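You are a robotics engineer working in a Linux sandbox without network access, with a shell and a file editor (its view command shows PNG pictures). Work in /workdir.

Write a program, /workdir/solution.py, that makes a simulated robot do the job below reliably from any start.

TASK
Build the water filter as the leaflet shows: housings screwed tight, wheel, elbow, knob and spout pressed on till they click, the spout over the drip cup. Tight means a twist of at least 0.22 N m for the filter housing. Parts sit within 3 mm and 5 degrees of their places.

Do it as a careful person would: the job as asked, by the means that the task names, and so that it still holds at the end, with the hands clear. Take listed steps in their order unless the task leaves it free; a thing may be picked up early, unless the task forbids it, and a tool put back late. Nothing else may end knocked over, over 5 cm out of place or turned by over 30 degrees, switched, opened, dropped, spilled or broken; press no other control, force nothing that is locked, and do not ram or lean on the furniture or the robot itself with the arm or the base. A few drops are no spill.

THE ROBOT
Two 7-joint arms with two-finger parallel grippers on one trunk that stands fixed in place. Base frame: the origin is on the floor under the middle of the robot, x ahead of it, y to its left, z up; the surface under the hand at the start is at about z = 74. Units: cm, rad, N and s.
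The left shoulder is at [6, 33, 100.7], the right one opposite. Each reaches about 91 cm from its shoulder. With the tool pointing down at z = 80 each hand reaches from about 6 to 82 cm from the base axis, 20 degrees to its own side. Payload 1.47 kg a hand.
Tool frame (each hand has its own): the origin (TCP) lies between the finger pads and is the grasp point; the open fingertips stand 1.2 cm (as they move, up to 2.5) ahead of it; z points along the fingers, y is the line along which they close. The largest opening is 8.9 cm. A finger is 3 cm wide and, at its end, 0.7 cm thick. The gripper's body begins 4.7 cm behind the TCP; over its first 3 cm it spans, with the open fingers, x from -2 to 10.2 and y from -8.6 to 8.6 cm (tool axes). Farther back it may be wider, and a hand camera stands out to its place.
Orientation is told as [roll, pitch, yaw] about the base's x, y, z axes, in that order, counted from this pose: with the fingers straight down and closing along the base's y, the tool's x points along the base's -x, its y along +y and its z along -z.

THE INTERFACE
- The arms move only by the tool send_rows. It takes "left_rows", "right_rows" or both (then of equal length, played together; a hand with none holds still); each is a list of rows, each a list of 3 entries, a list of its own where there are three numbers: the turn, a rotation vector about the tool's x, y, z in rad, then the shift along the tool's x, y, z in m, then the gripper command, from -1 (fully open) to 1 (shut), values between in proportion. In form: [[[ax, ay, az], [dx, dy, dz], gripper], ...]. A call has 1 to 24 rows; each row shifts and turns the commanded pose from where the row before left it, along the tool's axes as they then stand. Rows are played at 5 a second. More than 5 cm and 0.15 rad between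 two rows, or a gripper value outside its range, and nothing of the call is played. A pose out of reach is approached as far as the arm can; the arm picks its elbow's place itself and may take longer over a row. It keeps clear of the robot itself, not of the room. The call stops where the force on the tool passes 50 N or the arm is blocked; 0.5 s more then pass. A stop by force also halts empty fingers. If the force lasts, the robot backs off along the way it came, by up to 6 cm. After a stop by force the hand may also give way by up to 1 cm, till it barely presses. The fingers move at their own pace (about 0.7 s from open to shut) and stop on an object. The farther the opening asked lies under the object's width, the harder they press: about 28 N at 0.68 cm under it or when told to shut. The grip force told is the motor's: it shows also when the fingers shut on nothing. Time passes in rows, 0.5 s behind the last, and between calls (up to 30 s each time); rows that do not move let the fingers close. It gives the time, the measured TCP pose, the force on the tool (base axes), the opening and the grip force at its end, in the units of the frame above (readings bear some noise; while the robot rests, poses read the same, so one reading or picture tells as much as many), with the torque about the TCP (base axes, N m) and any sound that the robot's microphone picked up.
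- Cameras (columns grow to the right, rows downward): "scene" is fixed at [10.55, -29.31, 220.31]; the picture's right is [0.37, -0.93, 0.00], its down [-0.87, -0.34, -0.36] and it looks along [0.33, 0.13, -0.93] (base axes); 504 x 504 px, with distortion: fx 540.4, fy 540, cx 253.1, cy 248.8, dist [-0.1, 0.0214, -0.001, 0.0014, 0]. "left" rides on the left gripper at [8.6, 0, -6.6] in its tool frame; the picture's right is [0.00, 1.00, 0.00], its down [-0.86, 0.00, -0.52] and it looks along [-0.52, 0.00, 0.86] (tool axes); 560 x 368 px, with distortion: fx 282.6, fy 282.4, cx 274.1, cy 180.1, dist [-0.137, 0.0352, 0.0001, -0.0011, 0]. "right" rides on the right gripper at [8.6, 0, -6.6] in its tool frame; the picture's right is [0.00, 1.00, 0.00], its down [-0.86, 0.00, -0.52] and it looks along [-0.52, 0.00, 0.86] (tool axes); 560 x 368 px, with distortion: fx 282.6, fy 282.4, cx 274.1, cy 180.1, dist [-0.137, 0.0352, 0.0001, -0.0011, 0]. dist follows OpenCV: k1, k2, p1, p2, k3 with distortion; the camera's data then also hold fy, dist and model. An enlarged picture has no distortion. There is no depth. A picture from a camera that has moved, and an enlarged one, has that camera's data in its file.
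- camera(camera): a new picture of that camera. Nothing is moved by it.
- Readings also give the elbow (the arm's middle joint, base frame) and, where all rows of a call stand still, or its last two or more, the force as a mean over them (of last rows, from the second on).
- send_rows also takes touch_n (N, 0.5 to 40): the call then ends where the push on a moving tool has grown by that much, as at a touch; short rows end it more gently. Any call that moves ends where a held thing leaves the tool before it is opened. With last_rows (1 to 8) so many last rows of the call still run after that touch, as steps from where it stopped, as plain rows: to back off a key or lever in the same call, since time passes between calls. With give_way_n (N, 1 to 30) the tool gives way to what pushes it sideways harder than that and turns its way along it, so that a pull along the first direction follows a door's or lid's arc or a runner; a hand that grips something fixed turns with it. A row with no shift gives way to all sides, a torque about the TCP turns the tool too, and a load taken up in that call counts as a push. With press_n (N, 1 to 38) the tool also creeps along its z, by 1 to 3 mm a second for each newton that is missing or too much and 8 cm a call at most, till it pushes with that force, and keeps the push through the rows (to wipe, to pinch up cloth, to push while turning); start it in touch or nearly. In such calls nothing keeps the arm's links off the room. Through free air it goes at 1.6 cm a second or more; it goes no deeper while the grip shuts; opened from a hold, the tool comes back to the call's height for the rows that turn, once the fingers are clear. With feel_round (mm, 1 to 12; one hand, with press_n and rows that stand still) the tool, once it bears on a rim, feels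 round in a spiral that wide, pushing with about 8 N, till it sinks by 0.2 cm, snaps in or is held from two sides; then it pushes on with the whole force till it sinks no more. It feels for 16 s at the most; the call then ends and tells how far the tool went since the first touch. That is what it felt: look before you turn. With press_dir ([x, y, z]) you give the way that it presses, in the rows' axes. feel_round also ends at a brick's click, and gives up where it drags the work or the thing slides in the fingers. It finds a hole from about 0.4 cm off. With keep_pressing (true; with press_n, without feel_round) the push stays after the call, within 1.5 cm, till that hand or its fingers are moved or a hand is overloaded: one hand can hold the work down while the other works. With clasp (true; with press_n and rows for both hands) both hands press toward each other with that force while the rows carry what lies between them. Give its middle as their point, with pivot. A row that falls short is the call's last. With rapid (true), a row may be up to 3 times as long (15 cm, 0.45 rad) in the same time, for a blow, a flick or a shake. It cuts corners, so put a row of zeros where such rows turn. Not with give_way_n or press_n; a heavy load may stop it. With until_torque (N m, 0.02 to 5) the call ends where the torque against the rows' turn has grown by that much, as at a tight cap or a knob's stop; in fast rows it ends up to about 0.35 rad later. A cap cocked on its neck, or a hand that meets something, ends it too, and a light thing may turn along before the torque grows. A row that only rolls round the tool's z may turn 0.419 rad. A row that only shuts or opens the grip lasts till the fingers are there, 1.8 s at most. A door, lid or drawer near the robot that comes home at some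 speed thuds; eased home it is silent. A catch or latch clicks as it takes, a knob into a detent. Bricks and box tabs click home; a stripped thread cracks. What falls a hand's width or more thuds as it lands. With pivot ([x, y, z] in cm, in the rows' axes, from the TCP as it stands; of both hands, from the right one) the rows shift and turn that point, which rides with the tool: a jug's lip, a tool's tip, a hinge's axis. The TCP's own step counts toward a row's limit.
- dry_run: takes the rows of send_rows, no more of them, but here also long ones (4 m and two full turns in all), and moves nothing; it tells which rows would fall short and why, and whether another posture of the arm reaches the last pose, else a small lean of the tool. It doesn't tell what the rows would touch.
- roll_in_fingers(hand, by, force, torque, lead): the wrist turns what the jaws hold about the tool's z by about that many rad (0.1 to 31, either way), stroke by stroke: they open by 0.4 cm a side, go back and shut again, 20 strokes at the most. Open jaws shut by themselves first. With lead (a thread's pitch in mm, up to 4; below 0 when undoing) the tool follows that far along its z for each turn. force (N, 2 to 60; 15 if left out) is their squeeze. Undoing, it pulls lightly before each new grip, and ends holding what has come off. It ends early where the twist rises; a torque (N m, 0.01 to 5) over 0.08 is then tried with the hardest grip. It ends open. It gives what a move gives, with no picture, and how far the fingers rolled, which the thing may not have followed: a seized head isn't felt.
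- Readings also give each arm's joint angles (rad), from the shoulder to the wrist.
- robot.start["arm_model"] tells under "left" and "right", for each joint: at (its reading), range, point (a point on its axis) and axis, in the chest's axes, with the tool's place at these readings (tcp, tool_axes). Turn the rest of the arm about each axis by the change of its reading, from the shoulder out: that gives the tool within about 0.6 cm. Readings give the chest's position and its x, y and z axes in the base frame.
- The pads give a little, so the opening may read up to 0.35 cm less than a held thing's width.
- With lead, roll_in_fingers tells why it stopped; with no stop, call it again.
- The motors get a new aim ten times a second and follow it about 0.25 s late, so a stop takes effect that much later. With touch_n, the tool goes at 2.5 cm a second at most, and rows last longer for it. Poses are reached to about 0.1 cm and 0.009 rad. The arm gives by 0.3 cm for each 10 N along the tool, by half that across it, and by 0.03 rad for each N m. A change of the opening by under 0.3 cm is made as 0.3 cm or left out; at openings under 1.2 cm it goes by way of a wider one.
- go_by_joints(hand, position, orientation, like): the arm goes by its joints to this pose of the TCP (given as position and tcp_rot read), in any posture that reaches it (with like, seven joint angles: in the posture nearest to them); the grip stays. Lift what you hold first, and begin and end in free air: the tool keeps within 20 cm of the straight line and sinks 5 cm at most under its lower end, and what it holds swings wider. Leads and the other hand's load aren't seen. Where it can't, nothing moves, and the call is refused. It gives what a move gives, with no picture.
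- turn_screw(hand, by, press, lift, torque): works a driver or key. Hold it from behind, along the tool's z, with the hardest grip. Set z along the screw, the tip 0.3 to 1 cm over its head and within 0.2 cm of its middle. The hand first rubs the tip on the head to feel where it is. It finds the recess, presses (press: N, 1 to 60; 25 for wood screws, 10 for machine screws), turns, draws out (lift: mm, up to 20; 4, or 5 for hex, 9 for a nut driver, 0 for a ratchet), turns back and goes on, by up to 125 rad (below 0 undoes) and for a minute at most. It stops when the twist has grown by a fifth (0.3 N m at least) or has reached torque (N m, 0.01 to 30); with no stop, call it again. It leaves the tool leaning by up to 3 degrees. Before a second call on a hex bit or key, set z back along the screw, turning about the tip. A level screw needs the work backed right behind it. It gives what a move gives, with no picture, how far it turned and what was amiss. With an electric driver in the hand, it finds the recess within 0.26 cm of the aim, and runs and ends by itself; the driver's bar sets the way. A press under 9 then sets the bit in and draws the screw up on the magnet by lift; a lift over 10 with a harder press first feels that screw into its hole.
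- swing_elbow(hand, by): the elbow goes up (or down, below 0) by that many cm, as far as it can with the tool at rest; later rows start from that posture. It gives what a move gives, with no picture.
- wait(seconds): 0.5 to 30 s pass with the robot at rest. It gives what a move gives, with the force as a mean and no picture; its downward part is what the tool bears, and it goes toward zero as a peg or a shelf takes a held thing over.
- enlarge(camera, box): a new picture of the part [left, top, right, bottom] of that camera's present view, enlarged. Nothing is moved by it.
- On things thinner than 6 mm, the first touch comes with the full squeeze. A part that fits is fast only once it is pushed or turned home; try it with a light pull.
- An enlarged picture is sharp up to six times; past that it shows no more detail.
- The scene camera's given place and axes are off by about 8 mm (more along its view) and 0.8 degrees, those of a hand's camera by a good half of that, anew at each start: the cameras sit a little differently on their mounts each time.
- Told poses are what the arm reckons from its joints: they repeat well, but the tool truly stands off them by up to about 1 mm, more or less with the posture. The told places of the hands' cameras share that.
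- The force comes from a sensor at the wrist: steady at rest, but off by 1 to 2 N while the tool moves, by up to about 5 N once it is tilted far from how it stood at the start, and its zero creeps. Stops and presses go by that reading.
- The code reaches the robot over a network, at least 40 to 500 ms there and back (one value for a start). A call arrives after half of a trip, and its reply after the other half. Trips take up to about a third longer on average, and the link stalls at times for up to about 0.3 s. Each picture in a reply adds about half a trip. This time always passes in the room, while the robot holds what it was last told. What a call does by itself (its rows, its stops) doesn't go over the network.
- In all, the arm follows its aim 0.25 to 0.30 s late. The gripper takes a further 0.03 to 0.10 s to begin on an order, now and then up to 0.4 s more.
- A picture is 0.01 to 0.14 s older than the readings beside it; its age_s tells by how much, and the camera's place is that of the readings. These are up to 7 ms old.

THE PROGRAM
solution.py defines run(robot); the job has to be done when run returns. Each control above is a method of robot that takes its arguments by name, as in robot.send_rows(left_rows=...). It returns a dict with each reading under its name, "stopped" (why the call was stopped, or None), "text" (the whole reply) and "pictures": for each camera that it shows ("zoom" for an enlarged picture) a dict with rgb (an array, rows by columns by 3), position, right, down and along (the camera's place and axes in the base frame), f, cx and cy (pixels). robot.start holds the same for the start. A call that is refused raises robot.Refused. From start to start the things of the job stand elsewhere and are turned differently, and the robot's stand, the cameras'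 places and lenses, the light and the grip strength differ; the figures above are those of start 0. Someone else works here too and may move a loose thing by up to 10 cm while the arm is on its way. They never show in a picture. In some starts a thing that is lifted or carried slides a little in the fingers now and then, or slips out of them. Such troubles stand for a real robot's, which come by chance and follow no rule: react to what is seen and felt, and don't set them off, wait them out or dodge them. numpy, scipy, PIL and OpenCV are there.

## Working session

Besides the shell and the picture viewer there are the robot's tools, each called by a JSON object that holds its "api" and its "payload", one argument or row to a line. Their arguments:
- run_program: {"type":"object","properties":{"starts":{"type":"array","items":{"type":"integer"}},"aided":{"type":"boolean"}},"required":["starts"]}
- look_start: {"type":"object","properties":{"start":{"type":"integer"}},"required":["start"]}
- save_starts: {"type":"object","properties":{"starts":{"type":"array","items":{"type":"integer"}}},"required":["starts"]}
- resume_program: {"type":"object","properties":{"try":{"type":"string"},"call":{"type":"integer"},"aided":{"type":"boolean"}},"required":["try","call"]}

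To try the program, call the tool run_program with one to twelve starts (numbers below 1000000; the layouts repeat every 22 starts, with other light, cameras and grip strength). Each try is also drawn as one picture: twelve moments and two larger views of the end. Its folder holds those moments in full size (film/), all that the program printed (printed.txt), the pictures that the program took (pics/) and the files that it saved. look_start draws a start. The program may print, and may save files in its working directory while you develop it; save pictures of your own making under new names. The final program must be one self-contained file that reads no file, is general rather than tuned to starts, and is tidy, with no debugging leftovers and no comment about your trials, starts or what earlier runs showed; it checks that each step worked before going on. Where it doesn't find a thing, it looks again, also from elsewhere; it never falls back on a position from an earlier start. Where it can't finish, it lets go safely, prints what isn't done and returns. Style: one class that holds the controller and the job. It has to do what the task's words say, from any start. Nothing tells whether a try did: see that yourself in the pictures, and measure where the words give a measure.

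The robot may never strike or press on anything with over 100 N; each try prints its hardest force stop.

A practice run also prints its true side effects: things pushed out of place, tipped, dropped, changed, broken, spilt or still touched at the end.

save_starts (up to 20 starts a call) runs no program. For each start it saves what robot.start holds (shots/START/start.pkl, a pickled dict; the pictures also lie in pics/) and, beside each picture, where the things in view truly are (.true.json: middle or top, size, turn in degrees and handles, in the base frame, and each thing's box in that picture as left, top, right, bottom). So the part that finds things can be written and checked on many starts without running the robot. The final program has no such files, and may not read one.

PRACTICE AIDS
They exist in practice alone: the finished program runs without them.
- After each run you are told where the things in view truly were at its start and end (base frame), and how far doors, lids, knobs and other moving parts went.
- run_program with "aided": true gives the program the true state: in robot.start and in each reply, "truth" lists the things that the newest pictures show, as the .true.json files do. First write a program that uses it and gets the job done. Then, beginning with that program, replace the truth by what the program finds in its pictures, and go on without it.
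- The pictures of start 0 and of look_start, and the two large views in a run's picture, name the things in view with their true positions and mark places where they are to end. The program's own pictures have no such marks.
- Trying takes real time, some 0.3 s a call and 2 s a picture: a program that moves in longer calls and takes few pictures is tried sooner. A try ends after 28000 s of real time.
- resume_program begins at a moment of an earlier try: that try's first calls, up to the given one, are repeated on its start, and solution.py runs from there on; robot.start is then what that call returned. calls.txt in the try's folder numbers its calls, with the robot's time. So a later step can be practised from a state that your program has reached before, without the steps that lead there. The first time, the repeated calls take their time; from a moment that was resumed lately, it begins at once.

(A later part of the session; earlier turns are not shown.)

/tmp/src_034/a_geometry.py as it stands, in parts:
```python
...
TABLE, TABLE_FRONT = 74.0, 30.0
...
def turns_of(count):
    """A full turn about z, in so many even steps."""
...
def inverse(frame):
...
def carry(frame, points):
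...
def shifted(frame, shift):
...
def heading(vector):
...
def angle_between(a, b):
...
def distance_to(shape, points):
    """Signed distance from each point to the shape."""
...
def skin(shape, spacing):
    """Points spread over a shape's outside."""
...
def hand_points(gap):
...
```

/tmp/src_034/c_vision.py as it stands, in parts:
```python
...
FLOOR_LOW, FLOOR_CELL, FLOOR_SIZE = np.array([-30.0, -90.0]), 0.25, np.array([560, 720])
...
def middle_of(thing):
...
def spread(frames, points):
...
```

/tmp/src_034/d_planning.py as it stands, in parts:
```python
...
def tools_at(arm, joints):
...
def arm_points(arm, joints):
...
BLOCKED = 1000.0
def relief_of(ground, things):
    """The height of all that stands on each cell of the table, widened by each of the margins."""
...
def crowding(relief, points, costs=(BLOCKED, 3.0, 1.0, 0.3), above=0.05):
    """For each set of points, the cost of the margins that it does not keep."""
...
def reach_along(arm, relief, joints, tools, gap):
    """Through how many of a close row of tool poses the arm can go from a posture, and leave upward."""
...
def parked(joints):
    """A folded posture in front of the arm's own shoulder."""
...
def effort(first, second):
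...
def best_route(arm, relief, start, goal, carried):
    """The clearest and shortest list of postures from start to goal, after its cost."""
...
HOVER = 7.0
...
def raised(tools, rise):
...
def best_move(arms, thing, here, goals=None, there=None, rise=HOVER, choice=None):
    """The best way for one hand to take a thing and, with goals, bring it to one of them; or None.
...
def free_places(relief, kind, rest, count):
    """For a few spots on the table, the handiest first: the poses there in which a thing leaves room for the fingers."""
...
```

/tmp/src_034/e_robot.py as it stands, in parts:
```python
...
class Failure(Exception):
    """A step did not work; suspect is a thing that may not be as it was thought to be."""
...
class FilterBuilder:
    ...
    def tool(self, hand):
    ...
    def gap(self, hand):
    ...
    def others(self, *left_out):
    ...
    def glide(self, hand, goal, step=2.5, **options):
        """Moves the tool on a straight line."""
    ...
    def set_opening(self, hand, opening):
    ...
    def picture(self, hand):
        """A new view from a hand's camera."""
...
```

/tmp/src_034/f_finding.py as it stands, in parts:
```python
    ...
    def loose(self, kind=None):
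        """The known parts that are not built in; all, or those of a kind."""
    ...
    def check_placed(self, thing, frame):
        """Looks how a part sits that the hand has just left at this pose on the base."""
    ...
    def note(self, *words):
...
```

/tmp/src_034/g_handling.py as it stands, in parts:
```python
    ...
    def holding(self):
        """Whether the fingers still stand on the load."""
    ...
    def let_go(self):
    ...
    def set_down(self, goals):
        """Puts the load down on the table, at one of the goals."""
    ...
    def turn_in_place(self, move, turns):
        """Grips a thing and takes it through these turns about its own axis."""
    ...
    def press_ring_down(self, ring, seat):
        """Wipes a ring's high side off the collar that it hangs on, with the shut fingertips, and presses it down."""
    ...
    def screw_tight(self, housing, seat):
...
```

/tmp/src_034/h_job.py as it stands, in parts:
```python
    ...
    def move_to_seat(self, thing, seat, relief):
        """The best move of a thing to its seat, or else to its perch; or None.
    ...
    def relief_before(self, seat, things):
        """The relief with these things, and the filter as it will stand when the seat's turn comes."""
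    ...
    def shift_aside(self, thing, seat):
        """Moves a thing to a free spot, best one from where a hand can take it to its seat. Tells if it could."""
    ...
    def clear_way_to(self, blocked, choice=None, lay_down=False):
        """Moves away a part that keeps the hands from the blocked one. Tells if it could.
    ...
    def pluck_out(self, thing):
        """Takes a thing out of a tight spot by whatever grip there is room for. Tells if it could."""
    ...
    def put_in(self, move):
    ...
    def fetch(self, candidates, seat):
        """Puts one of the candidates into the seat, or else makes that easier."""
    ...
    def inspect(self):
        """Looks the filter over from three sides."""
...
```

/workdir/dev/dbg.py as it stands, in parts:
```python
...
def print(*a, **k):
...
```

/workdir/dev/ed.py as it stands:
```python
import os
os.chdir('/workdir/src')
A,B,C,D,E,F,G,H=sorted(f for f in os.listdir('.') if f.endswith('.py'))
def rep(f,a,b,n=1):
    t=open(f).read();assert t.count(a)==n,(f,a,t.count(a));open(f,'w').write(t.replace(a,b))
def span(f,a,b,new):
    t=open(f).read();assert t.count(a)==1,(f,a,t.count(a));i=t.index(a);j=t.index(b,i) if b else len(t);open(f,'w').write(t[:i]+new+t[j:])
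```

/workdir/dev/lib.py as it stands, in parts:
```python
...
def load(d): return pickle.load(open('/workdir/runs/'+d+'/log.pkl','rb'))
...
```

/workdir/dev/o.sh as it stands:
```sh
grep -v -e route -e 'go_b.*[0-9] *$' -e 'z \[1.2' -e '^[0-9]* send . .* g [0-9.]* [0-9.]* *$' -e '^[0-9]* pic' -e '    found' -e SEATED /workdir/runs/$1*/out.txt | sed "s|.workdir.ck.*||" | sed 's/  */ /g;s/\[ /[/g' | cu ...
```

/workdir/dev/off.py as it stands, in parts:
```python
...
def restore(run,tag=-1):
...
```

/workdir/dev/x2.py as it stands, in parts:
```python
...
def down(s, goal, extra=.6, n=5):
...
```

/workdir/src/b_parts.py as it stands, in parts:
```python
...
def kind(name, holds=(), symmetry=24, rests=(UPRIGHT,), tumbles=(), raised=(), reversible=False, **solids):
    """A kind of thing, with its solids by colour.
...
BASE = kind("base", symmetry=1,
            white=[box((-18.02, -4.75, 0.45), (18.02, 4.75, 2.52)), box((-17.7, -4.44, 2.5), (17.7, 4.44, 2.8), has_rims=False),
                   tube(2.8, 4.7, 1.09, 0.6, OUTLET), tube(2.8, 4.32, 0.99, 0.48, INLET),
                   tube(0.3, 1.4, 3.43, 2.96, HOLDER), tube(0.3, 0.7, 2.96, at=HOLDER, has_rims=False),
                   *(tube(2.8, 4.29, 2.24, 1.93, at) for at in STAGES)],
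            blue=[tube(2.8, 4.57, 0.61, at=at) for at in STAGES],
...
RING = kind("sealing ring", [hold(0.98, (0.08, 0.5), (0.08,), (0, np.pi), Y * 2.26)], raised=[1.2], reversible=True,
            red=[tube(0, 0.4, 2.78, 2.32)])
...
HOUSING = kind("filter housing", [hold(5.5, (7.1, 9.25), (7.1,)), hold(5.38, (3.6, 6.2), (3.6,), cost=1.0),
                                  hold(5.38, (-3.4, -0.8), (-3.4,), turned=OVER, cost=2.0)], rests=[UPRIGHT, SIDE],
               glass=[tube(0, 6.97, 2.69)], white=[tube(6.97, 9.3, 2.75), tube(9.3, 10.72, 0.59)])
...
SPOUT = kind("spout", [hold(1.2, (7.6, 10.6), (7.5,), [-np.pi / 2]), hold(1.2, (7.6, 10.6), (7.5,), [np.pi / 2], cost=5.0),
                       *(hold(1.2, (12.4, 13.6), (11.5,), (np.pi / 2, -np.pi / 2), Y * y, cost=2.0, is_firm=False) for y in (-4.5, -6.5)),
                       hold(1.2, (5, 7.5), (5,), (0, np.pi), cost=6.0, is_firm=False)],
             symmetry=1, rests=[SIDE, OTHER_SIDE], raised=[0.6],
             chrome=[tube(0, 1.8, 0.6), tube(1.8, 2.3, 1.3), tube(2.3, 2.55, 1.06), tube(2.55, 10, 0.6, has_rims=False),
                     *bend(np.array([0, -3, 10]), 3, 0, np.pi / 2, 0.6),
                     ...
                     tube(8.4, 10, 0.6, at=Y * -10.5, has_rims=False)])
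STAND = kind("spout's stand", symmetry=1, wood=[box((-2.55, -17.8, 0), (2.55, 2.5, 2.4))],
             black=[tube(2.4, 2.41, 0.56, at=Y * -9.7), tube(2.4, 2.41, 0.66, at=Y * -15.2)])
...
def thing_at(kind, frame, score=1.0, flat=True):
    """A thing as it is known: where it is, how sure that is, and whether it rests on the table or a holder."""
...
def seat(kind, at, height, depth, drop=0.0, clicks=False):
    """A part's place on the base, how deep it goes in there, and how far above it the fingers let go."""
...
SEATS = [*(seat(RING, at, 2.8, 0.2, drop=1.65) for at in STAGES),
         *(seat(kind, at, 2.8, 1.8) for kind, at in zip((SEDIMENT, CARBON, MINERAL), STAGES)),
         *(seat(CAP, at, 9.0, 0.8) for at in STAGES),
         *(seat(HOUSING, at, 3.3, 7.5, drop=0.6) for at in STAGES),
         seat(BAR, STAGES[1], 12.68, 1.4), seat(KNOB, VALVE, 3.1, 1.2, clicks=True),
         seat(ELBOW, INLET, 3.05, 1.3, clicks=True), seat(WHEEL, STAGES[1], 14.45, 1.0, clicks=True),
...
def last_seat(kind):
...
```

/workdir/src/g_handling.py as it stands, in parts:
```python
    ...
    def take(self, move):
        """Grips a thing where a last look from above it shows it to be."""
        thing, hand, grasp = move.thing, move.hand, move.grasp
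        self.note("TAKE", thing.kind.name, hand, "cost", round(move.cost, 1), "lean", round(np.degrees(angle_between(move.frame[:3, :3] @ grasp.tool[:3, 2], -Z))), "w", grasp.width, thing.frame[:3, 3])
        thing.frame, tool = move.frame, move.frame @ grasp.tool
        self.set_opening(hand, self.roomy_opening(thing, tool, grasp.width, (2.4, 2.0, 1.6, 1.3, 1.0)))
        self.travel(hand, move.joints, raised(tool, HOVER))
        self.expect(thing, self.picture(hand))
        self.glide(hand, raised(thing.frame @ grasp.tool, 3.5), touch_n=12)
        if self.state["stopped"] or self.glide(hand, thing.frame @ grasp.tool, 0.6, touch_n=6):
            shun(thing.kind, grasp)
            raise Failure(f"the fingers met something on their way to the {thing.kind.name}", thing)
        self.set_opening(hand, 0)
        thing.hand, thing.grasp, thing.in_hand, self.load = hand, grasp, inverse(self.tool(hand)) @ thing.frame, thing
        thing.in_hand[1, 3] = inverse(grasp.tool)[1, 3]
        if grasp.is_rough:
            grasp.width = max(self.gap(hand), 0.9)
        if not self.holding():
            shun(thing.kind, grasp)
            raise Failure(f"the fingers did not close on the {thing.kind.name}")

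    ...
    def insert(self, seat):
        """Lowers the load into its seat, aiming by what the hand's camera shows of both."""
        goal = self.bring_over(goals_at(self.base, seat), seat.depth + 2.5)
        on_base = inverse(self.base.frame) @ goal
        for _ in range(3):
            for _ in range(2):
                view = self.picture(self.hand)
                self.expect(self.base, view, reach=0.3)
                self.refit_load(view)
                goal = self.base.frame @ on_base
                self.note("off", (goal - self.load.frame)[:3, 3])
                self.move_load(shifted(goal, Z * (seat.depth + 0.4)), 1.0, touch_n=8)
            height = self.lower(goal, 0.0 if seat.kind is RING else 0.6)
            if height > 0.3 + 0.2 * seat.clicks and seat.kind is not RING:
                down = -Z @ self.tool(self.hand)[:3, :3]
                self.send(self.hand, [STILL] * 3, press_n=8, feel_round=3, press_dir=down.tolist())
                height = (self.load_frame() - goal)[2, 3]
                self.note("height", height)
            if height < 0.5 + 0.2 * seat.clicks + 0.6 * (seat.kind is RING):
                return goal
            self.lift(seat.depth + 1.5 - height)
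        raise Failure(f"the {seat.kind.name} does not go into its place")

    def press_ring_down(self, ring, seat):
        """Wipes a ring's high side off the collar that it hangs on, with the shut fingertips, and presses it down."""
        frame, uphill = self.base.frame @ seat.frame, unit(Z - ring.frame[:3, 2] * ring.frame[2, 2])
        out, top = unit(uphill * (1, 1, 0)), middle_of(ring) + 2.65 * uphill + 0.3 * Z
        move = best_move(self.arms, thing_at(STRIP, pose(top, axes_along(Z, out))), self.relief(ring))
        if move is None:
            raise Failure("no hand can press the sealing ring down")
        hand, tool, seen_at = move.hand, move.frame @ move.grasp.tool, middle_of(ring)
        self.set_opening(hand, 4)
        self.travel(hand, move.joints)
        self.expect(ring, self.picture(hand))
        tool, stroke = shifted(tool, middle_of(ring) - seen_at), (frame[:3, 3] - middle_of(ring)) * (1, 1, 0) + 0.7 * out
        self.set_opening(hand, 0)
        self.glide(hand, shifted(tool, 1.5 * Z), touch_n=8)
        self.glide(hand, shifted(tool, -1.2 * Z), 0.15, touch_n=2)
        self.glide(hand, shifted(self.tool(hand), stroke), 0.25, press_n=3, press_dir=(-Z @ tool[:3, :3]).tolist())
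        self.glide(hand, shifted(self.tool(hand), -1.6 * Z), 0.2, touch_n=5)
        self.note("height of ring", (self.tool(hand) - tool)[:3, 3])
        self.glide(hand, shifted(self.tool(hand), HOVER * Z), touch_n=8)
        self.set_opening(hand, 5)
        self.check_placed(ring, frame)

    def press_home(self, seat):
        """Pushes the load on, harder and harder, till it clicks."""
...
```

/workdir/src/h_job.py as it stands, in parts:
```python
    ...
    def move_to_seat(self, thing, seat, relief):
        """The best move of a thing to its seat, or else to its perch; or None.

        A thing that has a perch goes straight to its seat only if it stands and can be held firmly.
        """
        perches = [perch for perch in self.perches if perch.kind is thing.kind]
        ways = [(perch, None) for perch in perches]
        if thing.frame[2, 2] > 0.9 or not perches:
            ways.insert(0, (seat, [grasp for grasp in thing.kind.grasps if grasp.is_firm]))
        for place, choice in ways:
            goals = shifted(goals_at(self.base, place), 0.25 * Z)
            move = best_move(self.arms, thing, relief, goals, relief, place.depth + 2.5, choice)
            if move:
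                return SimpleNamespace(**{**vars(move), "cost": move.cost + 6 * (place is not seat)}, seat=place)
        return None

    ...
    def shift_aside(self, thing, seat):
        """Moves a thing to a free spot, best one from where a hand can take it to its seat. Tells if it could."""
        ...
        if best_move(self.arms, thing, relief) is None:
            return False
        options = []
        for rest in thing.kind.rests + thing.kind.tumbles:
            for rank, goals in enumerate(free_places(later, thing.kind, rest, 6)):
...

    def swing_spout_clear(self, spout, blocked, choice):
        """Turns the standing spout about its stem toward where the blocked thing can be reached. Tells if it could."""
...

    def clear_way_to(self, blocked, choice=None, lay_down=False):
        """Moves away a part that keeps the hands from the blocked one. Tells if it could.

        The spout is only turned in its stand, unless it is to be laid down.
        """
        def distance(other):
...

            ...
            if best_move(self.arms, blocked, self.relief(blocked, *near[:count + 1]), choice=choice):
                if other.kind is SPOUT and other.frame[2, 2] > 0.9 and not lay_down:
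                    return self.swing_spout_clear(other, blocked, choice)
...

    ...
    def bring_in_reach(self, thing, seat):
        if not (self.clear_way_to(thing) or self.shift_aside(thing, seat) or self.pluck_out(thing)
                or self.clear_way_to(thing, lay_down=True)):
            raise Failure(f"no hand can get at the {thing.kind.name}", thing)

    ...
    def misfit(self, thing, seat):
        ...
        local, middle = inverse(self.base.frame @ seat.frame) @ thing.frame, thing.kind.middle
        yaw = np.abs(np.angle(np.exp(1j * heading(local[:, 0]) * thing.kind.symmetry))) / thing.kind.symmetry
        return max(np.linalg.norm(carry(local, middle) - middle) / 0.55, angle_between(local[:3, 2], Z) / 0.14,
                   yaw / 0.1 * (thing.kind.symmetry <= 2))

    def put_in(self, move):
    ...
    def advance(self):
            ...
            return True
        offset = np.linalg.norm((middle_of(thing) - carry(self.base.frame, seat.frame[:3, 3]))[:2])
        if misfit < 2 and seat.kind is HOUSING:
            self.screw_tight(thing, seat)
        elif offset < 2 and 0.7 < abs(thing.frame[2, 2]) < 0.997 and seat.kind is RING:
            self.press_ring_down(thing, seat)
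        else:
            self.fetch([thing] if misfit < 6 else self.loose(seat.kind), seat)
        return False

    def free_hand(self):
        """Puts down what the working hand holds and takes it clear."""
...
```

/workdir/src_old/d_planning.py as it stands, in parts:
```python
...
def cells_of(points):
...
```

```bash
cd /workdir; sh dev/o.sh 034_start39 260 | awk '/TAKE spout right cost 12.1/{f=1} f' | head -28; python -c "
import json
t=json.load(open('/workdir/shots/0/pics/000_scene.true.json')) if 0 else 0"; ls dev/*.py | tr '\n' ' '; cat dev/dry.py | head -60
```

```text
 TAKE spout right cost 12.1 lean 30 w 1.2 [74.11 -48.17 74.63]
 refit spout [-0.05 -0.01 0. ] 0.87
 refit base [0.04 0. 0. ] 0.67
 load [-0.36 0.09 -0.01] [-0.01 -0. 0. ] 0.53
 load [-0.41 0.16 -0.05] [-0.01 -0.02 -0.03] 0.67
 load [-0.59 0.19 0.52] [-0.02 -0.02 -0.04] 0.59
 off [0.4 0.11 -4.25]
 refit base [-0.02 -0.02 0. ] 0.67
 load [-0.11 -0.05 0.01] [0. 0.01 0. ] 0.69
 load [0.03 -0.03 -0.01] [0. 0.01 0. ] 0.59
 load [-0.23 -0.01 0.58] [0. 0.02 -0.01] 0.55
 off [0.16 -0.08 -1.89]
686 send r {'touch_n': 5} p [59.99 -22.03 93.13] F [-0.3 -0.1 1.1] M [-0.09 0.03 -0.01] g 1.2 24.5 stopped in row 7 (right hand): TOUCH
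 height [0.11 -0.05 1.33]
687 send r {'press_n': 8, 'feel_round': 3} p [60.44 -21.52 87.65] F [-0.1 0.1 0.9] M [-0.08 -0.01 -0.01] g 1.2 24.1 the right tool went since the first touch: [0.46, 0.5, -5.44] stopped in row 3 (right hand): it sank and bears again, or is held from two sides
 height -2.9798679508812285
 refit base [0.04 0.07 0. ] 0.66
 refit spout [0.1 -0. 0.05] 0.1
 FAILURE the spout is not where it should be
 FALLEN spout [62.66 -26.39 76.5 ] tilt 107.0 0.58 flat False reach 3
 TRUE ([66.9, -22.0, 82.4], 0) ([66.8, -22.1, 80.3], 2) ([66.8, -22.0, 77.8], 0)
 refit base [-0.04 -0.08 0. ] 0.67
 refit spout [-0.2 -0.11 -0.32] 0.59
 FAILURE no hand can get at the spout
 FALLEN spout [62.51 -27.07 76.76] tilt 121.0 0.75 flat False reach 3
 TRUE ([66.9, -22.0, 82.4], 0) ([66.8, -22.1, 80.3], 2) ([66.8, -22.0, 77.8], 0)
 refit base [0.01 0.07 0. ] 0.7
 refit spout [-0.07 -0.05 0.23] 0.71
dev/ba.py dev/base0.py dev/cam.py dev/cr.py dev/d1.py dev/d2.py dev/dbg.py dev/dry.py dev/e1.py dev/e2.py dev/e3.py dev/e4.py dev/e5.py dev/ed.py dev/fin.py dev/kin.py dev/lib.py dev/loads.py dev/m1.py dev/m2.py dev/m2b.py dev/m3.py dev/m4.py dev/meas.py dev/mkworld.py dev/mont.py dev/off.py dev/ov.py dev/pv.py dev/s1.py dev/s2.py dev/t1.py dev/t10.py dev/t11.py dev/t12.py dev/t13.py dev/t14.py dev/t15.py dev/t16.py dev/t17.py dev/t18.py dev/t19.py dev/t2.py dev/t20.py dev/t21.py dev/t22.py dev/t23.py dev/t24.py dev/t25.py dev/t26.py dev/t27.py dev/t3.py dev/t4.py dev/t5.py dev/t6.py dev/t7.py dev/t8.py dev/t9.py dev/why.py dev/x0.py dev/x1.py dev/x2.py dev/x3.py dev/x4.py dev/xl.py from off import *
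def world(n,cls=FilterBuilder):
    class R: start=pickle.load(open('/workdir/shots/0/start.pkl','rb'))
    s=cls(R);d=pickle.load(open('/workdir/w/%d.pkl'%n,'rb'));s.ground,s.room=d['ground'],d['room']
    s.things=[thing_at([k for k in KINDS+[STAND,NEXT_KIT] if k.name==a][0],f,sc) for a,f,sc in d['things']];s.base=s.things[0];s.log=[]
    for t in s.loose(SPOUT):t.frame[2,3]=TABLE+.6
    return s
def lean(m):return np.degrees(angle_between(m.frame[:3,:3]@m.grasp.tool[:3,2],-Z))
class Dry(FilterBuilder):
    def take(s,m):
        s.m=m;s.load=m.thing;m.thing.frame=m.frame;s.log.append('%s%s%s%.0f/%.0f'%('ROUGH'*m.grasp.is_rough,m.thing.kind.name.split()[-1][:4],m.hand[0].upper(),m.cost,lean(m)))
    def look_again(s,*a):pass
    def examine(s,f):s.things+=f
    def inspect(s):return True
    def turn_in_place(s,m,turns):
        s.take(m);m.thing.frame=m.thing.frame@turns[-1];s.load=None;s.log[-1]+='TURN%.0f'%np.degrees(heading(turns[-1][:,0]))
    def lift(s,r):pass
    def set_down(s,goals,depth=0):
        s.load.frame=goals[np.abs(goals-s.m.goal).sum((1,2)).argmin()];s.log[-1]+='>(%.0f,%.0f,t%.0f)'%(*s.load.frame[:2,3],np.degrees(angle_between(s.load.frame[:3,2],Z)));s.load=None
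    def put_in(s,move):
        seat=move.seat
        s.take(move);s.load.frame=shifted(move.goal,-Z*(.25+seat.drop));s.fast+=[seat]*seat.clicks;s.load=None
        if move.cost<6 and seat.kind is not ELBOW and seat.kind is not SPOUT and lean(move)<35:s.log.pop()
    def screw_tight(s,h,q):
        s.fast.append(q)
        assert best_move(s.arms,h,s.relief(h),choice=straight_grasps(HOUSING))
    def picture(s,h):pass
    def refit(s,*a):return True
    def persist(s,step,*a):
        for i in range(10):
            if step(*a):return
        raise Failure('loop')
    def survey(s):pass
if __name__=='__main__':
  for n in eval(sys.argv[1]):
    s=world(n,Dry);t=time.time()
    try:s.build()
    except Failure as e:s.log.append('FAIL %s'%e);show(s,'/workdir/v/f%d.png'%n)
    print(n,'%.0fs'%(time.time()-t),[len(p.frames) for p in s.perches],*s.log,flush=True)
```

```bash
cd /workdir; cat dev/dry.sh; sed -i "s/'ROUGH'\*m.grasp.is_rough,/'ROUGH'*m.grasp.is_rough+'WEAK'*(not m.grasp.is_firm),/" dev/dry.py; time sh dev/dry.sh
```

```text
export OMP_NUM_THREADS=1; cd /workdir/dev; (timeout 570 python dry.py "${1:-range(22,32)}" > /tmp/w1 2>&1 & timeout 570 python dry.py "${2:-range(32,42)}" > /tmp/w2 2>&1; wait); cat /tmp/w1 /tmp/w2
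22 18s [8, 21] barL3/45>(39,4,t0) cartL2/45 housR2/60 housR4/60 housL6/33 elboR11/15 elboL3/30 gridR2/30>(44,0,t0) spouR7/15
23 25s [11, 21] barR2/15>(46,2,t0) ringL0/0>(38,18,t0) housL3/60 housL7/30 elboR3/0>(46,-1,t90) elboR10/15 elboL3/15 wheeR6/15 spouR6/15
24 35s [12, 21] barL2/30>(45,2,t0) housL3/60 housL5/15>(37,-12,t90) housL3/60 WEAKspouR2/0TURN60 ROUGHelboR8/30>(41,-1,t90) elboR10/15 elboL2/15 gridR1/15>(44,-0,t0) spouR2/15
25 21s [12, 21] barR1/15>(45,4,t0) elboR10/15 elboL2/15 gridR2/15>(44,-0,t0) spouR6/15
26 38s [11, 21] barL2/30>(54,3,t0) housL2/60 housL3/60 housL3/60 WEAKspouR2/0TURN60 elboR9/0>(46,-1,t90) elboR10/15 elboL2/15 wheeR9/30 spouR2/15
27 36s [24, 21] housR3/45 housL6/33 spouR1/15TURN-30 elboR15/15 elboR2/15 spouR1/15TURN68 gridR2/15>(45,10,t0) spouR1/15
28 35s [12, 21] barL1/15>(39,-13,t0) housL2/60 housL8/33>(50,2,t90) housR2/60 WEAKspouR2/0TURN60 ROUGHelboR9/0>(46,1,t90) elboL11/60 elboL3/15 cupR12/30 gridR1/15>(44,0,t0) spouR2/15
29 26s [11, 21] barL2/30>(44,-1,t0) ringL0/0>(52,11,t0) cartL2/45 capR4/45 housL3/60 housL9/30 WEAKspouR2/15TURN68 elboR11/45 elboL2/15 spouR1/15
30 19s [24, 21] housL3/45 elboR10/0 elboL2/15 WEAKspouR2/15TURN68 cupR14/45 spouR3/15
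31 26s [12, 21] housL7/33>(39,3,t90) housL3/60 elboR10/15 elboL2/15 spouR6/15
32 24s [24, 21] capR5/60 housL3/60 housL6/30 elboR9/0 elboL5/0 spouR7/15
33 16s [24, 21] housL3/45 housL3/45 housL6/30>(43,-5,t90) housL3/60 elboL9/0 elboR2/15 spouR6/15
34 36s [24, 21] WEAKspouR2/0TURN60 capR5/60 housR2/60 housL6/30 elboR3/15>(46,10,t90) elboL9/0 elboL8/90 spouR2/15
35 34s [12, 21] barL2/15>(52,-0,t0) housR2/60 housL3/45 housL7/30 elboR14/15>(46,6,t90) elboL11/60 elboL3/15 spouR6/15
36 39s [12, 21] barL2/15>(44,-0,t0) knobL2/15>(52,0,t0) capR4/45 housR3/60 housL7/33 elboR4/15>(46,1,t90) elboL11/60 elboL3/15 spouR7/15
37 37s [12, 21] elboR11/30>(43,-1,t90) cartL3/45 elboR10/15 elboL2/15 spouR6/15
38 40s [12, 21] barR1/0>(44,-1,t0) housL2/60 housL3/60 housL6/15 elboR3/0>(46,1,t90) elboL11/60 elboL3/15 WEAKspouR3/0TURN-75 WEAKspouR12/30TURN-53 collR14/45 gridR3/30>(44,-0,t0) spouR2/15
39 35s [11, 21] housL9/30 housL6/15>(48,4,t90) housL2/60 elboR10/15 elboL3/15 WEAKspouR2/15TURN68 WEAKspouR3/15TURN15 ROUGHwheeR10/15>(44,1,t0) WEAKspouR12/45 spouR0/0
40 18s [9, 21] cartL3/45 capR9/60 housR2/60 housR3/60 housL9/15 ROUGHelboR5/0>(42,-1,t90) elboR10/15 elboL3/30 spouR7/15
41 57s [12, 21] barL1/15>(46,-6,t0) capR3/45 housL6/47>(48,7,t90) housL3/60 WEAKspouR2/15TURN68 elboR6/15>(46,1,t90) elboL11/60 elboL3/15 WEAKspouR2/15TURN-68 WEAKspouR2/15TURN68 gridR1/15>(44,0,t0) spouR3/15
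real	5m39.971s
user	10m16.782s
sys	0m0.272s
```

```bash
cd /workdir/dev; python - <<'E'
from ed import *
span(H,"    def swing_spout_clear(","    def clear_way_to(",'''    def swing_spout(self, spout, cost_of):
        """Turns the standing spout about its stem toward where it costs least; None there means no use. Tells if it could."""
        relief, options = self.relief(spout), []
        upright = [grasp for grasp in SPOUT.grasps if grasp.tool[2, 2] < -0.6 and abs(grasp.tool[0, 1]) > 0.9]
        moves = list(filter(None, (best_move(self.arms, spout, relief, choice=[grasp]) for grasp in upright)))
        for way in (1, -1):
            sweep = spout.frame @ turns_of(48)[way * np.arange(25)]
            reaches = [(move, reach_along(self.arms[move.hand], relief, move.joints, sweep @ move.grasp.tool, 2.4)) for move in moves]
            for steps in range(2, 25):
                if crowding(relief, spread(sweep[:steps + 1], NECK), (1, 1, 0, 0)).any():
                    break
                cost = cost_of(thing_at(SPOUT, sweep[steps]))
                options += [(cost - 0.3 * min(steps, 9) + move.cost + (reach <= steps) * (10 + steps - reach),
                             move, sweep[:min(reach, steps + 1)]) for move, reach in reaches if reach > 2 and cost is not None]
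        if options:
            cost, move, sweep = min(options, key=lambda option: option[0])
            self.note("PARK", round(cost, 1), len(sweep))
            self.turn_in_place(move, inverse(sweep[0]) @ sweep)
        return bool(options)

    def swing_spout_clear(self, spout, blocked, choice):
        """Turns the spout so that the blocked thing can be reached. Tells if it could."""
        home = last_seat(SPOUT)
        later = self.relief_before(home, self.others(self.base, *self.loose()))

        def cost_of(turned):
            pick = best_move(self.arms, blocked, relief_of(self.ground, [*self.others(spout, blocked), turned]), choice=choice)
            if pick is None:
                return None
            onward = self.move_to_seat(turned, home, later)
            to_base = distance_to(BASE.shape, carry(inverse(self.base.frame) @ turned.frame, NECK) * (1, 1, 0)).min()
            return pick.cost + (onward.cost if onward else 30) + 0.5 * max(8 - to_base, 0)

        return self.swing_spout(spout, cost_of)

    def swing_spout_to_hand(self, spout, seat):
        """Turns the spout so that a hand can take it straight to its seat. Tells if it could."""
        relief = self.relief(spout)

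        def cost_of(turned):
            onward = self.move_to_seat(turned, seat, relief)
            return onward.cost if onward and onward.seat is seat else None

        return spout.frame[2, 2] > 0.99 and self.swing_spout(spout, cost_of)

''')
rep(B,'''STAND = kind("spout's''','''NECK = SPOUT.shape.skin[SPOUT.shape.skin[:, 2] > 2.6]
STAND = kind("spout's''')
rep(H,'''        if move:
            self.put_in(move)
        elif not self.clear_way_to(''','''        if seat.kind is SPOUT and not (move and move.grasp.is_firm) and self.swing_spout_to_hand(candidates[0], seat):
            return
        if move:
            self.put_in(move)
        elif not self.clear_way_to(''')
rep(H,'''        yaw = np.abs(np.angle(np.exp(1j * heading(local[:, 0]) * thing.kind.symmetry))) / thing.kind.symmetry
        return max(np.linalg.norm(carry(local, middle) - middle) / 0.55, angle_between(local[:3, 2], Z) / 0.14,
                   yaw / 0.1 * (thing.kind.symmetry <= 2))
''','''        shift, symmetry = np.linalg.norm(carry(local, middle) - middle), thing.kind.symmetry
        if thing.kind is RING:
            return shift / 0.45
        yaw = np.abs(np.angle(np.exp(1j * heading(local[:, 0]) * symmetry))) / symmetry
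        return max(shift / 0.55, angle_between(local[:3, 2], Z) / 0.14, yaw / 0.1 * (symmetry <= 2))
''')
rep(H,'''        offset = np.linalg.norm((middle_of(thing) - carry(self.base.frame, seat.frame[:3, 3]))[:2])
        if misfit < 2 and seat.kind is HOUSING:
            self.screw_tight(thing, seat)
        elif offset < 2 and 0.7 < abs(thing.frame[2, 2]) < 0.997 and seat.kind is RING:
            self.press_ring_down(thing, seat)
        else:
            self.fetch([thing] if misfit < 6 else self.loose(seat.kind), seat)
''','''        offset = np.linalg.norm((middle_of(thing) - carry(self.base.frame, seat.frame[:3, 3]))[:2])
        hangs = seat.kind is RING and offset < 2 and 0.7 < abs(thing.frame[2, 2]) < 0.999
        if misfit < 2 and seat.kind is HOUSING:
            self.screw_tight(thing, seat)
        elif not (hangs and self.press_ring_down(thing, seat)):
            self.fetch([thing] if misfit < 6 else self.loose(seat.kind), seat)
''')
rep(G,'''        """Wipes a ring's high side off the collar that it hangs on, with the shut fingertips, and presses it down."""''',
 '''        """Wipes a ring off the collar that it hangs on, with the shut fingertips, and presses it down. Tells if it could."""''')
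rep(G,'''            raise Failure("no hand can press the sealing ring down")
''','''            return False
''')
rep(G,'''        self.check_placed(ring, frame)
''','''        self.check_placed(ring, frame)
        return True
''')
rep(G,'''        for _ in range(3):
            for _ in range(2):
                view = self.picture(self.hand)''','''        for spiral in (3, 4, 5, 5):
            for _ in range(2):
                view = self.picture(self.hand)''')
rep(G,"feel_round=3,","feel_round=spiral,")
rep(G,'''        thing.hand, thing.grasp, thing.in_hand, self.load = hand, grasp, inverse(self.tool(hand)) @ thing.frame, thing
''','''        self.load, thing.hand, thing.grasp, thing.came_from = thing, hand, grasp, thing.frame
        thing.in_hand = inverse(self.tool(hand)) @ thing.frame
''')
span(H,"    def free_hand(self):","    def inspect(",'''    def put_away(self):
        """Puts the load down on a free spot, or else where it came from, or else where it is."""
        load, hand = self.load, self.hand
        self.glide(hand, shifted(self.tool(hand), Z * 4), 1.5, touch_n=15)
        relief = self.relief()
        places = [goal for rest in load.kind.rests for goals in free_places(relief, load.kind, rest, 4) for goal in goals]
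        for goals in filter(None, (places, [load.came_from])):
            with suppress(Failure):
                if self.load is not None and self.holding():
                    self.set_down(np.array(goals))
        if self.load is not None and self.holding():
            self.glide(hand, shifted(self.tool(hand), Z * (TABLE - self.tool(hand)[2, 3])), 0.5, touch_n=5)
            self.let_go()

    def free_hand(self):
        """Puts down what the working hand holds and takes it clear."""
        if self.load is not None and self.holding():
            self.put_away()
        if self.load is not None:
            self.set_opening(self.hand, max(self.gap(self.hand), self.load.grasp.width) + 0.8)
            self.things, self.load = self.others(self.load), None
        self.glide(self.hand, raised(self.tool(self.hand), HOVER), 1.5, touch_n=15)

''')
rep(H,'''    def clear_way_to(self, blocked, choice=None, lay_down=False):
        """Moves away a part that keeps the hands from the blocked one. Tells if it could.

        The spout is only turned in its stand, unless it is to be laid down.
        """''','''    def clear_way_to(self, blocked, choice=None):
        """Moves away a part that keeps the hands from the blocked one; the spout is turned in its stand. Tells if it could."""''')
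rep(H," > 0.9 and not lay_down:"," > 0.9:")
rep(H,'''        if not (self.clear_way_to(thing) or self.shift_aside(thing, seat) or self.pluck_out(thing)
                or self.clear_way_to(thing, lay_down=True)):''','''        if not (self.clear_way_to(thing) or self.shift_aside(thing, seat) or self.pluck_out(thing)):''')
E
cd ..; grep -B3 -A3 ROUTE runs/034_start41/out.txt | cut -c1-200; grep -n CHECKP runs/034_start41/out.txt | tail -4;  sh dev/dry.sh "[39]" "[38]"
```

```text
    ROUTE left 33671
1 go_b l  p [ 40.33  30.48 115.91] F [ 0.  -0.2  0. ] M [ 0.04  0.   -0.01] g 8.9 0.0 
2 go_b l  p [ 30.95  35.51 125.7 ] F [-0.1 -0.1 -0.1] M [ 0.   -0.02  0.  ] g 8.9 0.0 
3 go_b l  p [ 30.96  35.48 101.66] F [-0.2  0.  -0.2] M [ 0.01 -0.03  0.  ] g 8.9 0.1 
--
    STAGE drip grid 1.5 [44.    0.   74.25]
    TAKE drip grid right cost 1.0 lean 15 w 5.1 [ 80.09 -36.9   74.  ]
545 send r  p [ 66.73 -41.2   95.54] F [ 0.8  0.8 -1.7] M [-0.09  0.11 -0.01] g 7.52 0.1 
    ROUTE right 605
546 go_b r  p [ 79.64 -36.79  98.05] F [ 0.8  0.6 -2.1] M [-0.07  0.04 -0.04] g 7.52 0.1 
547 go_b r  p [ 79.68 -36.8   84.05] F [ 0.7  0.7 -1.8] M [-0.1   0.03 -0.04] g 7.52 0.0 
548 pic 116 right
--
    route left 168
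582 go_b l  p [ 54.89  15.6  105.54] F [-0.7 -0.4  0.1] M [ 0.04 -0.12 -0.03] g 7.55 0.0 
583 go_b l  p [ 31.1   35.47 101.62] F [-1.2 -0.2  0. ] M [ 0.02 -0.19 -0.04] g 7.55 0.1 
    ROUTE right 27575
584 go_b r  p [ 30.97 -35.47 101.69] F [ 0.7  0.8 -1.5] M [-0.09  0.09 -0.02] g 2.82 0.1 
585 go_b r  p [ 51.56 -38.07 100.72] F [ 0.4  1.3 -1.9] M [-0.13  0.   -0.02] g 2.82 0.1 
586 go_b r  p [ 70.37 -43.04  91.96] F [ 0.7  0.9 -1.6] M [-0.14  0.02 -0.05] g 2.82 0.0 
993:    CHECKPOINT spout collar call 516 t 1219.9 /workdir/ck/31_35_102_67_-17_87_1220.gz
1031:    CHECKPOINT drip cup call 533 t 1249.4 /workdir/ck/31_35_102_56_-17_85_1249.gz
1115:    CHECKPOINT drip grid call 580 t 1342.5 /workdir/ck/56_-17_86_31_-35_102_1342.gz
1158:    CHECKPOINT spout call 602 t 1384.0 /workdir/ck/31_35_102_66_-17_93_1384.gz
39 34s [11, 21] housL9/30 housL6/15>(48,4,t90) housL2/60 elboR10/15 elboL3/15 WEAKspouR2/15TURN68 WEAKspouR3/15TURN15 ROUGHwheeR10/15>(44,1,t0) WEAKspouR5/45TURN-23 spouR3/15
38 35s [12, 21] barR1/0>(44,-1,t0) housL2/60 housL3/60 housL6/15 elboR3/0>(46,1,t90) elboL11/60 elboL3/15 WEAKspouR3/0TURN-75 WEAKspouR12/30TURN-53 collR14/45 gridR3/30>(44,-0,t0) spouR2/15
```

```bash
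cd /workdir/dev; sed -n 1,8p ../src/d_planning.py; sed -n 44,49p ../src/d_planning.py; sed -n 211,244p ../src/a_geometry.py; cat > t28.py <<'E'
from off import *
s=restore('034_start41','drip grid')
sp=s.loose(SPOUT)[0];sp.kind=SPOUT
m=s.move_to_seat(sp,SEATS[-1],s.relief(sp));print(m.cost,m.hand,m.joints,(m.frame@m.grasp.tool)[:3,3])
arm=s.arms['right'];rel=s.relief();start=parked(m.joints);car=hand_points(2.8)[::2]
c,r=best_route(arm,rel,start,m.joints,car);print(c)
for a,b in zip(r,r[1:]):
    st=np.linspace(a,b,int(effort(a,b)/2.5)+2)[1:]
    print(tools_at(arm,b)[0][:3,3],crowding(rel, spread(tools_at(arm, st), car), (BLOCKED, 60, 25, 10), 1.5),crowding(rel, arm_points(arm, st), (BLOCKED, 200, 25, 5), 2.0))
P=carry(tools_at(arm,m.joints)[0],car);h=rel[cells_of(P)][:,0];print(np.c_[P,h][h+1.5>P[:,2]],car[h+1.5>P[:,2]])
E
python t28.py
```

```text
# ---------------------------------------------------------------- arms

LEVERS = np.array([60, 60, 45, 45, 25, 25, 12])
BALL_POINTS = unit(np.array([X, -X, Y, -Y, -Z, X - Z, -X - Z, Y - Z, -Y - Z]))


def arm_points(arm, joints):
    motions = link_motions(arm, joints)[:, arm.link]
    middles = (motions[..., :3, :3] @ arm.middle[..., None])[..., 0] + motions[..., :3, 3]
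    return (middles[:, :, None] + arm.radius[:, None, None] * BALL_POINTS).reshape(len(middles), -1, 3)


def fingertip(gap):
    """How far the fingertips stand ahead of the TCP; they swing on an arc."""
    return np.sqrt(5.5 ** 2 - (gap / 2 - 0.9) ** 2) - 3.0


def fingers(gap):
    """The solids of both fingers and their links, in the tool's frame."""
    tip, pad = fingertip(gap), gap / 2
    return [solid for side in (np.eye(4), yawed((0, 0, 0), np.pi)) for solid in (
        box((-1.55, pad, tip - 1.2), (1.55, pad + 0.7, tip), side),
        box((-1.55, pad, tip - 4.3), (1.55, pad + 1.3, tip - 1.2), side),
        box((-1.3, pad, tip - 5.2), (1.3, pad + 2.0, tip - 4.0), side),
        box((-1.3, pad, tip - 6.4), (1.3, pad + 3.6, tip - 5.2), side),
        box((-0.8, pad, tip - 9.5), (0.8, 5.8 + 0.33 * gap, tip - 6.4), side))]


FINGER_OUTLINE = np.vstack([np.linspace(*ends, 16) for ends in (  # from the middle of the pad's end
    ((1.1, 0.015, -0.1), (-1.1, 0.015, -0.1)), ((-1.45, 0.02, -0.5), (-1.45, 0.02, -3.2)),
    ((1.5, 0.74, -0.2), (1.5, 0.74, -1.3)), ((1.5, 0.3, -0.15), (1.5, 0.55, -0.15)))])
HAND_BODY = [box((-2.4, -5.3, -8), (2.4, 5.3, -4.7)), box((-3.6, -5.3, -15), (3.6, 5.3, -8)),
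             box((-5.7, -2.2, -12.2), (-3, 2.2, -8.2)), box((7.3, -1.5, -10.3), (11.2, 1.5, -6.5)),
             box((3, -0.6, -13), (8, 0.6, -9)), tube(-19, -15, 5.4)]
BODY_POINTS = skin(shape_of(HAND_BODY), 1.3)
LINE_OF_SIGHT = np.linspace((8.6, 0, -6.6), (2, 0, 0.5), 12)


@cache
def hand_shape(gap):
    return shape_of(fingers(gap) + HAND_BODY)


@cache
def hand_points(gap):
    return np.vstack([skin(shape_of(fingers(gap)), 0.7), BODY_POINTS])
5.8236878714110585 right [ 0.351  0.558 -0.599  1.6    0.296  0.836  0.145] [ 70.333 -43.055  84.956]
16457.26835110252
[ 30.977 -35.491 125.653] [0. 0. 0. 0. 0. 0. 0. 0. 0. 0. 0. 0. 0. 0. 0. 0. 0. 0. 0.] [0. 0. 0. 0. 0. 0. 0. 0. 0. 0. 0. 0. 0. 0. 0. 0. 0. 0. 0.]
[ 64.443 -41.893  97.956] [ 0.  0.  0.  0.  0.  0.  0.  0.  0.  0.  0.  0.  0.  0.  0.  0.  0.  0.  0.  0.  0.  0.  0.  0.  0.  0.  0.  0. 10. 10.] [   0.    0.    0.    5.    5.   30.   30.  230.  230. 1230. 1230. 1230. 1230. 1230. 1230. 1230. 1230. 1230. 1230. 1230. 1230.  230.  230.  230.
   30.   30.    5.    5.    5.    5.]
[ 70.349 -43.023  91.956] [10. 10. 10. 10. 10. 10. 35. 35. 35.] [5. 5. 5. 5. 5. 5. 5. 5. 5.]
[] []
```

```bash
cd /workdir/dev; cat >> t28.py <<'E'
a,b=r[1],r[2];st=np.linspace(a,b,int(effort(a,b)/2.5)+2)[1:]
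P=arm_points(arm,st).reshape(-1,3);h=rel[cells_of(P)][:,0];print(np.c_[P,h][h+2>P[:,2]][::4])
im=(s.relief()[...,0]-74).clip(0,100);im=cv2.applyColorMap(np.uint8(np.sqrt(im)*25.5),cv2.COLORMAP_TURBO)
for p in P[h+2>P[:,2]]:cv2.circle(im,tuple(int(c) for c in cells_of(p))[::-1],2,(255,255,255),-1)
cv2.imwrite('/workdir/v/a.png',im[::-1,::-1]);print(FLOOR_LOW,FLOOR_CELL,FLOOR_SIZE)
E
python t28.py | tail -20; sed -n 322,350p ../src/c_vision.py; sed -n 268,283p ../src/d_planning.py
```

```text
5.8236878714110585 right [ 0.351  0.558 -0.599  1.6    0.296  0.836  0.145] [ 70.333 -43.055  84.956]
16457.26835110252
[ 30.977 -35.491 125.653] [0. 0. 0. 0. 0. 0. 0. 0. 0. 0. 0. 0. 0. 0. 0. 0. 0. 0. 0.] [0. 0. 0. 0. 0. 0. 0. 0. 0. 0. 0. 0. 0. 0. 0. 0. 0. 0. 0.]
[ 64.443 -41.893  97.956] [ 0.  0.  0.  0.  0.  0.  0.  0.  0.  0.  0.  0.  0.  0.  0.  0.  0.  0.  0.  0.  0.  0.  0.  0.  0.  0.  0.  0. 10. 10.] [   0.    0.    0.    5.    5.   30.   30.  230.  230. 1230. 1230. 1230. 1230. 1230. 1230. 1230. 1230. 1230. 1230. 1230. 1230.  230.  230.  230.
   30.   30.    5.    5.    5.    5.]
[ 70.349 -43.023  91.956] [10. 10. 10. 10. 10. 10. 35. 35. 35.] [5. 5. 5. 5. 5. 5. 5. 5. 5.]
[] []
[[ 35.906 -49.664 141.385 204.   ]
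 [ 40.154 -50.104 137.073 204.   ]
 [ 43.72  -49.992 132.639 204.   ]]
[-30. -90.] 0.25 [560 720]

def square(size):
    return np.ones((2 * round(size / MAP_CELL / 2) + 1,) * 2, np.uint8)


def bare_table(views, things=()):
    """Which map cells some view shows as wood, and which ones the things hide in all views."""
    wood, framed, seen = np.zeros((3, *MAP_SIZE), bool)
    for view in views:
        pixels, steepness = from_above(view, 0)
        clear = clear_of(view, [(thing.kind.shape, thing.frame) for thing in things])
        shown = (sample(view.clear, pixels) > 0) & (steepness > 0.45)
        wood |= shown & (colours_at(view, pixels)[..., 0] > 70)
        framed, seen = framed | shown, seen | shown & (sample(clear, pixels) > 0)
    return cv2.morphologyEx(np.uint8(wood), cv2.MORPH_OPEN, square(0.8)) > 0, framed & ~seen


def room_of(wood):
    """Heights over the table of the walls and of the leaflets that lean in front of the back wall."""
    broad = cv2.morphologyEx(np.uint8(wood), cv2.MORPH_OPEN, square(3)) > 0
    x, y = np.moveaxis(MAP, -1, 0)
    right = np.percentile(np.where(broad, y, 0).min(1)[broad.any(1)], 25)
    back = np.percentile(np.where(broad, x, 0).max(0)[broad.any(0)], 85)
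    walls = (y < right) | (x > back)
    covered = cv2.morphologyEx(np.uint8(~wood & ~walls & (x > back - 24)), cv2.MORPH_OPEN, square(13)) > 0
    depth = np.cumsum(covered, 0) * MAP_CELL
    return np.where(walls, 130, np.where(depth > 0, (1 + 2.5 * depth).clip(None, 30), 0)).astype(np.float32)


def next_kit(views, room):
    """The kit to the left as a list of one thing, if its green pegs show; its tall chrome posts hardly do."""
    green = cv2.blur(colour_maps(views, [], room)(6)[list(COLOURS).index("green")], (2, 2))
    pegs = MAP[(green > 70) & (MAP[..., 1] > 30) & (MAP[..., 0] < 66)]
    if not len(pegs):
        return []
    guess = pose((np.median(pegs[:, 0]), pegs[:, 1].min() + 1, TABLE))
    return [thing_at(NEXT_KIT, *settled(views, NEXT_KIT, [guess], 3.0))]


def far_corner(kits):
    """Heights over the table that cover all that stands beyond the kit to the left."""
    corner = kits[0].frame[:2, 3] + (-8, 6) if kits else (46, 44)
    return np.float32(16.5) * (MAP > corner).all(-1)
```

View /workdir/v/a.png

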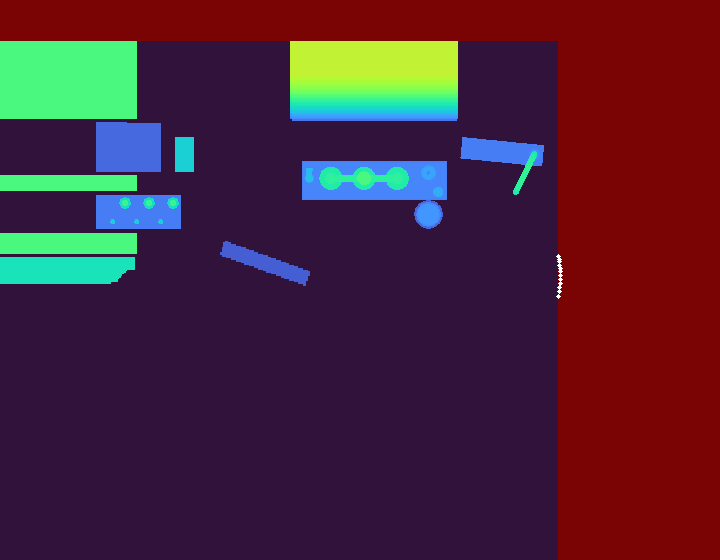

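View /workdir/start0/pics/000_scene.png

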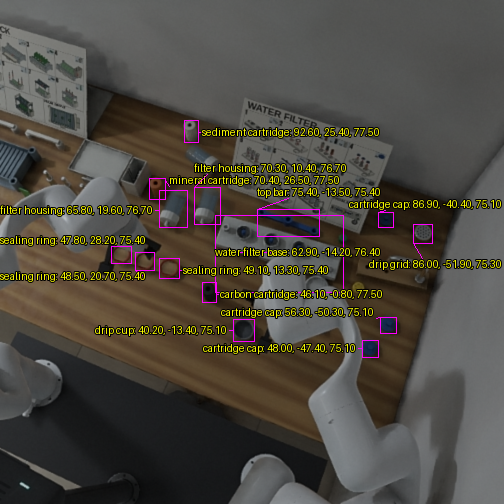

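```bash
cd /workdir; sed -n 9,93p src/d_planning.py; grep -h ROUTE runs/03[1-4]_start*/out.txt | awk '{print $2,$3}' | sort -k2 -n | tr '\n' ';'
```

```text
def arm_of(start, hand):
    """An arm's joints as twists in the base frame, and balls that cover its links."""
    model = start["arm_model"][hand]
    chest = pose(start["chest position"], np.transpose(start["chest axes"]))
    points, axes = carry(chest, model["point"]), unit(np.array(model["axis"]) @ chest[:3, :3].T)
    twists = np.zeros((7, 4, 4))
    twists[:, :3, :3], twists[:, :3, 3] = np.cross(np.eye(3), axes[:, None]), np.cross(points, axes)
    tool = chest @ pose(model["tcp"], Rotation.from_matrix(np.transpose(model["tool_axes"])).as_matrix())
    side = 1 if hand == "left" else -1
    shoulder, elbow, wrist, flange = points[[1, 3, 5, 6]]
    fore, out = axes[4] * np.sign(axes[4] @ (wrist - elbow)), side * axes
    runs = [(2, (shoulder + points[2]) / 2, points[2], 6.0, 3), (3, elbow, elbow + 7.5 * out[3], 5.2, 2),
            (3, elbow + 7 * out[3], wrist - 20 * fore, 5.2, 3), (3, wrist - 16 * fore, wrist - 13 * fore, 5.0, 2),
            (4, wrist - 13 * fore + 2 * out[5], wrist + 6 * out[5], 4.5, 4), (5, wrist, wrist + 3 * out[5], 4.8, 2),
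            (5, flange - 11 * tool[:3, 2], flange, 4.6, 3)]
    link, middle, radius = (np.array(column) for column in zip(*(
        (link, middle, radius) for link, a, b, radius, count in runs for middle in np.linspace(a, b, count))))
    return SimpleNamespace(side=side, shoulder=shoulder, rest=np.array(model["at"]), twists=twists, tool=tool,
                           limits=np.transpose(model["range"]) + [[0.1], [-0.1]], points=points, axes=axes,
                           link=link, middle=middle, radius=radius)


def link_motions(arm, joints):
    """How each link has moved from the arm's rest, for a list of postures."""
    change = (np.atleast_2d(joints) - arm.rest)[..., None, None]
    motions = np.eye(4) + np.sin(change) * arm.twists + (1 - np.cos(change)) * (arm.twists @ arm.twists)
    for index in range(1, 7):
        motions[:, index] = motions[:, index - 1] @ motions[:, index]
    return motions


def tools_at(arm, joints):
    return link_motions(arm, joints)[:, 6] @ arm.tool


def arm_points(arm, joints):
    motions = link_motions(arm, joints)[:, arm.link]
    middles = (motions[..., :3, :3] @ arm.middle[..., None])[..., 0] + motions[..., :3, 3]
    return (middles[:, :, None] + arm.radius[:, None, None] * BALL_POINTS).reshape(len(middles), -1, 3)


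def solve_joints(arm, tools, joints, swivel=None, rounds=12):
    """Postures near the given ones that reach the tool poses, and whether they do.

    With swivel, the third joint is drawn to that angle and the last one may wrap round.
    """
    joints = np.array(np.broadcast_to(joints, (len(tools), 7)))
    low, high = arm.limits.copy()
    if swivel is not None:
        low[6], high[6] = -np.inf, np.inf
    for count in range(rounds):
        motions = link_motions(arm, joints)
        reached = motions[:, 6] @ arm.tool
        axes = (motions[..., :3, :3] @ arm.axes[..., None])[..., 0]
        points = (motions[..., :3, :3] @ arm.points[..., None])[..., 0] + motions[..., :3, 3]
        jacobian = np.concatenate([np.cross(axes, reached[:, None, :3, 3] - points) / 30, axes], -1)
        twist = Rotation.from_matrix(tools[:, :3, :3] @ reached[:, :3, :3].swapaxes(1, 2)).as_rotvec()
        error = np.c_[(tools[:, :3, 3] - reached[:, :3, 3]) / 30, twist]
        step = np.zeros_like(joints)
        if swivel is not None and count < rounds - 5:
            step[:, 2] = swivel - joints[:, 2]
        wanted = error[..., None] - jacobian.swapaxes(1, 2) @ step[..., None]
        step += (jacobian @ np.linalg.solve(jacobian.swapaxes(1, 2) @ jacobian + 1e-3 * np.eye(6), wanted))[..., 0]
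        joints = (joints + step / np.abs(step / 0.5).max(1, keepdims=True).clip(1)).clip(low, high)
    joints[:, 6] = (joints[:, 6] + np.pi) % (2 * np.pi) - np.pi
    return joints, (np.linalg.norm(error, axis=1) < 0.003) & (np.abs(joints[:, 6]) <= arm.limits[1, 6] + 1e-6)


def first_guess(arm, tools):
    """Rough postures with the elbow up, from which the tool poses can be solved."""
    away = tools[:, :3, 3] - 22 * tools[:, :3, 2] - arm.shoulder
    stretch = np.linalg.norm(away, axis=1) / 70
    joints = np.zeros((len(tools), 7))
    joints[:, 0] = -arm.side * np.arctan2(away[:, 1], away[:, 0])
    joints[:, 1], joints[:, 3], joints[:, 5] = 1.6 * stretch - 0.8, 3.2 - 2.2 * stretch, 1.2
    relative = tools_at(arm, joints)[:, :3, :3].swapaxes(1, 2) @ tools[:, :3, :3]
    sense = np.sign(arm.axes[6] @ arm.tool[:3, 2])
    joints[:, 6] = sense * np.arctan2(relative[:, 1, 0] - relative[:, 0, 1], relative[:, 0, 0] + relative[:, 1, 1])
    return joints


# ---------------------------------------------------------------- room to move

MARGINS = np.array([0.15, 0.5, 1.0, 2.0])
BLOCKED = 1000.0
left 519;left 519;left 519;right 533;right 571;right 605;right 634;right 1336;left 1344;left 1371;right 1566;right 1884;right 2281;right 3399;right 3399;right 3399;left 3403;left 3403;right 4150;right 4150;right 4150;right 4235;right 4300;right 4300;right 4300;right 4329;right 4361;left 6953;left 6953;left 6953;left 7930;right 13982;right 14006;right 14006;right 14006;right 17289;right 17876;right 17876;right 19107;right 21357;right 21357;right 22277;left 26451;right 27433;right 27575;left 33671;left 33872;
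```

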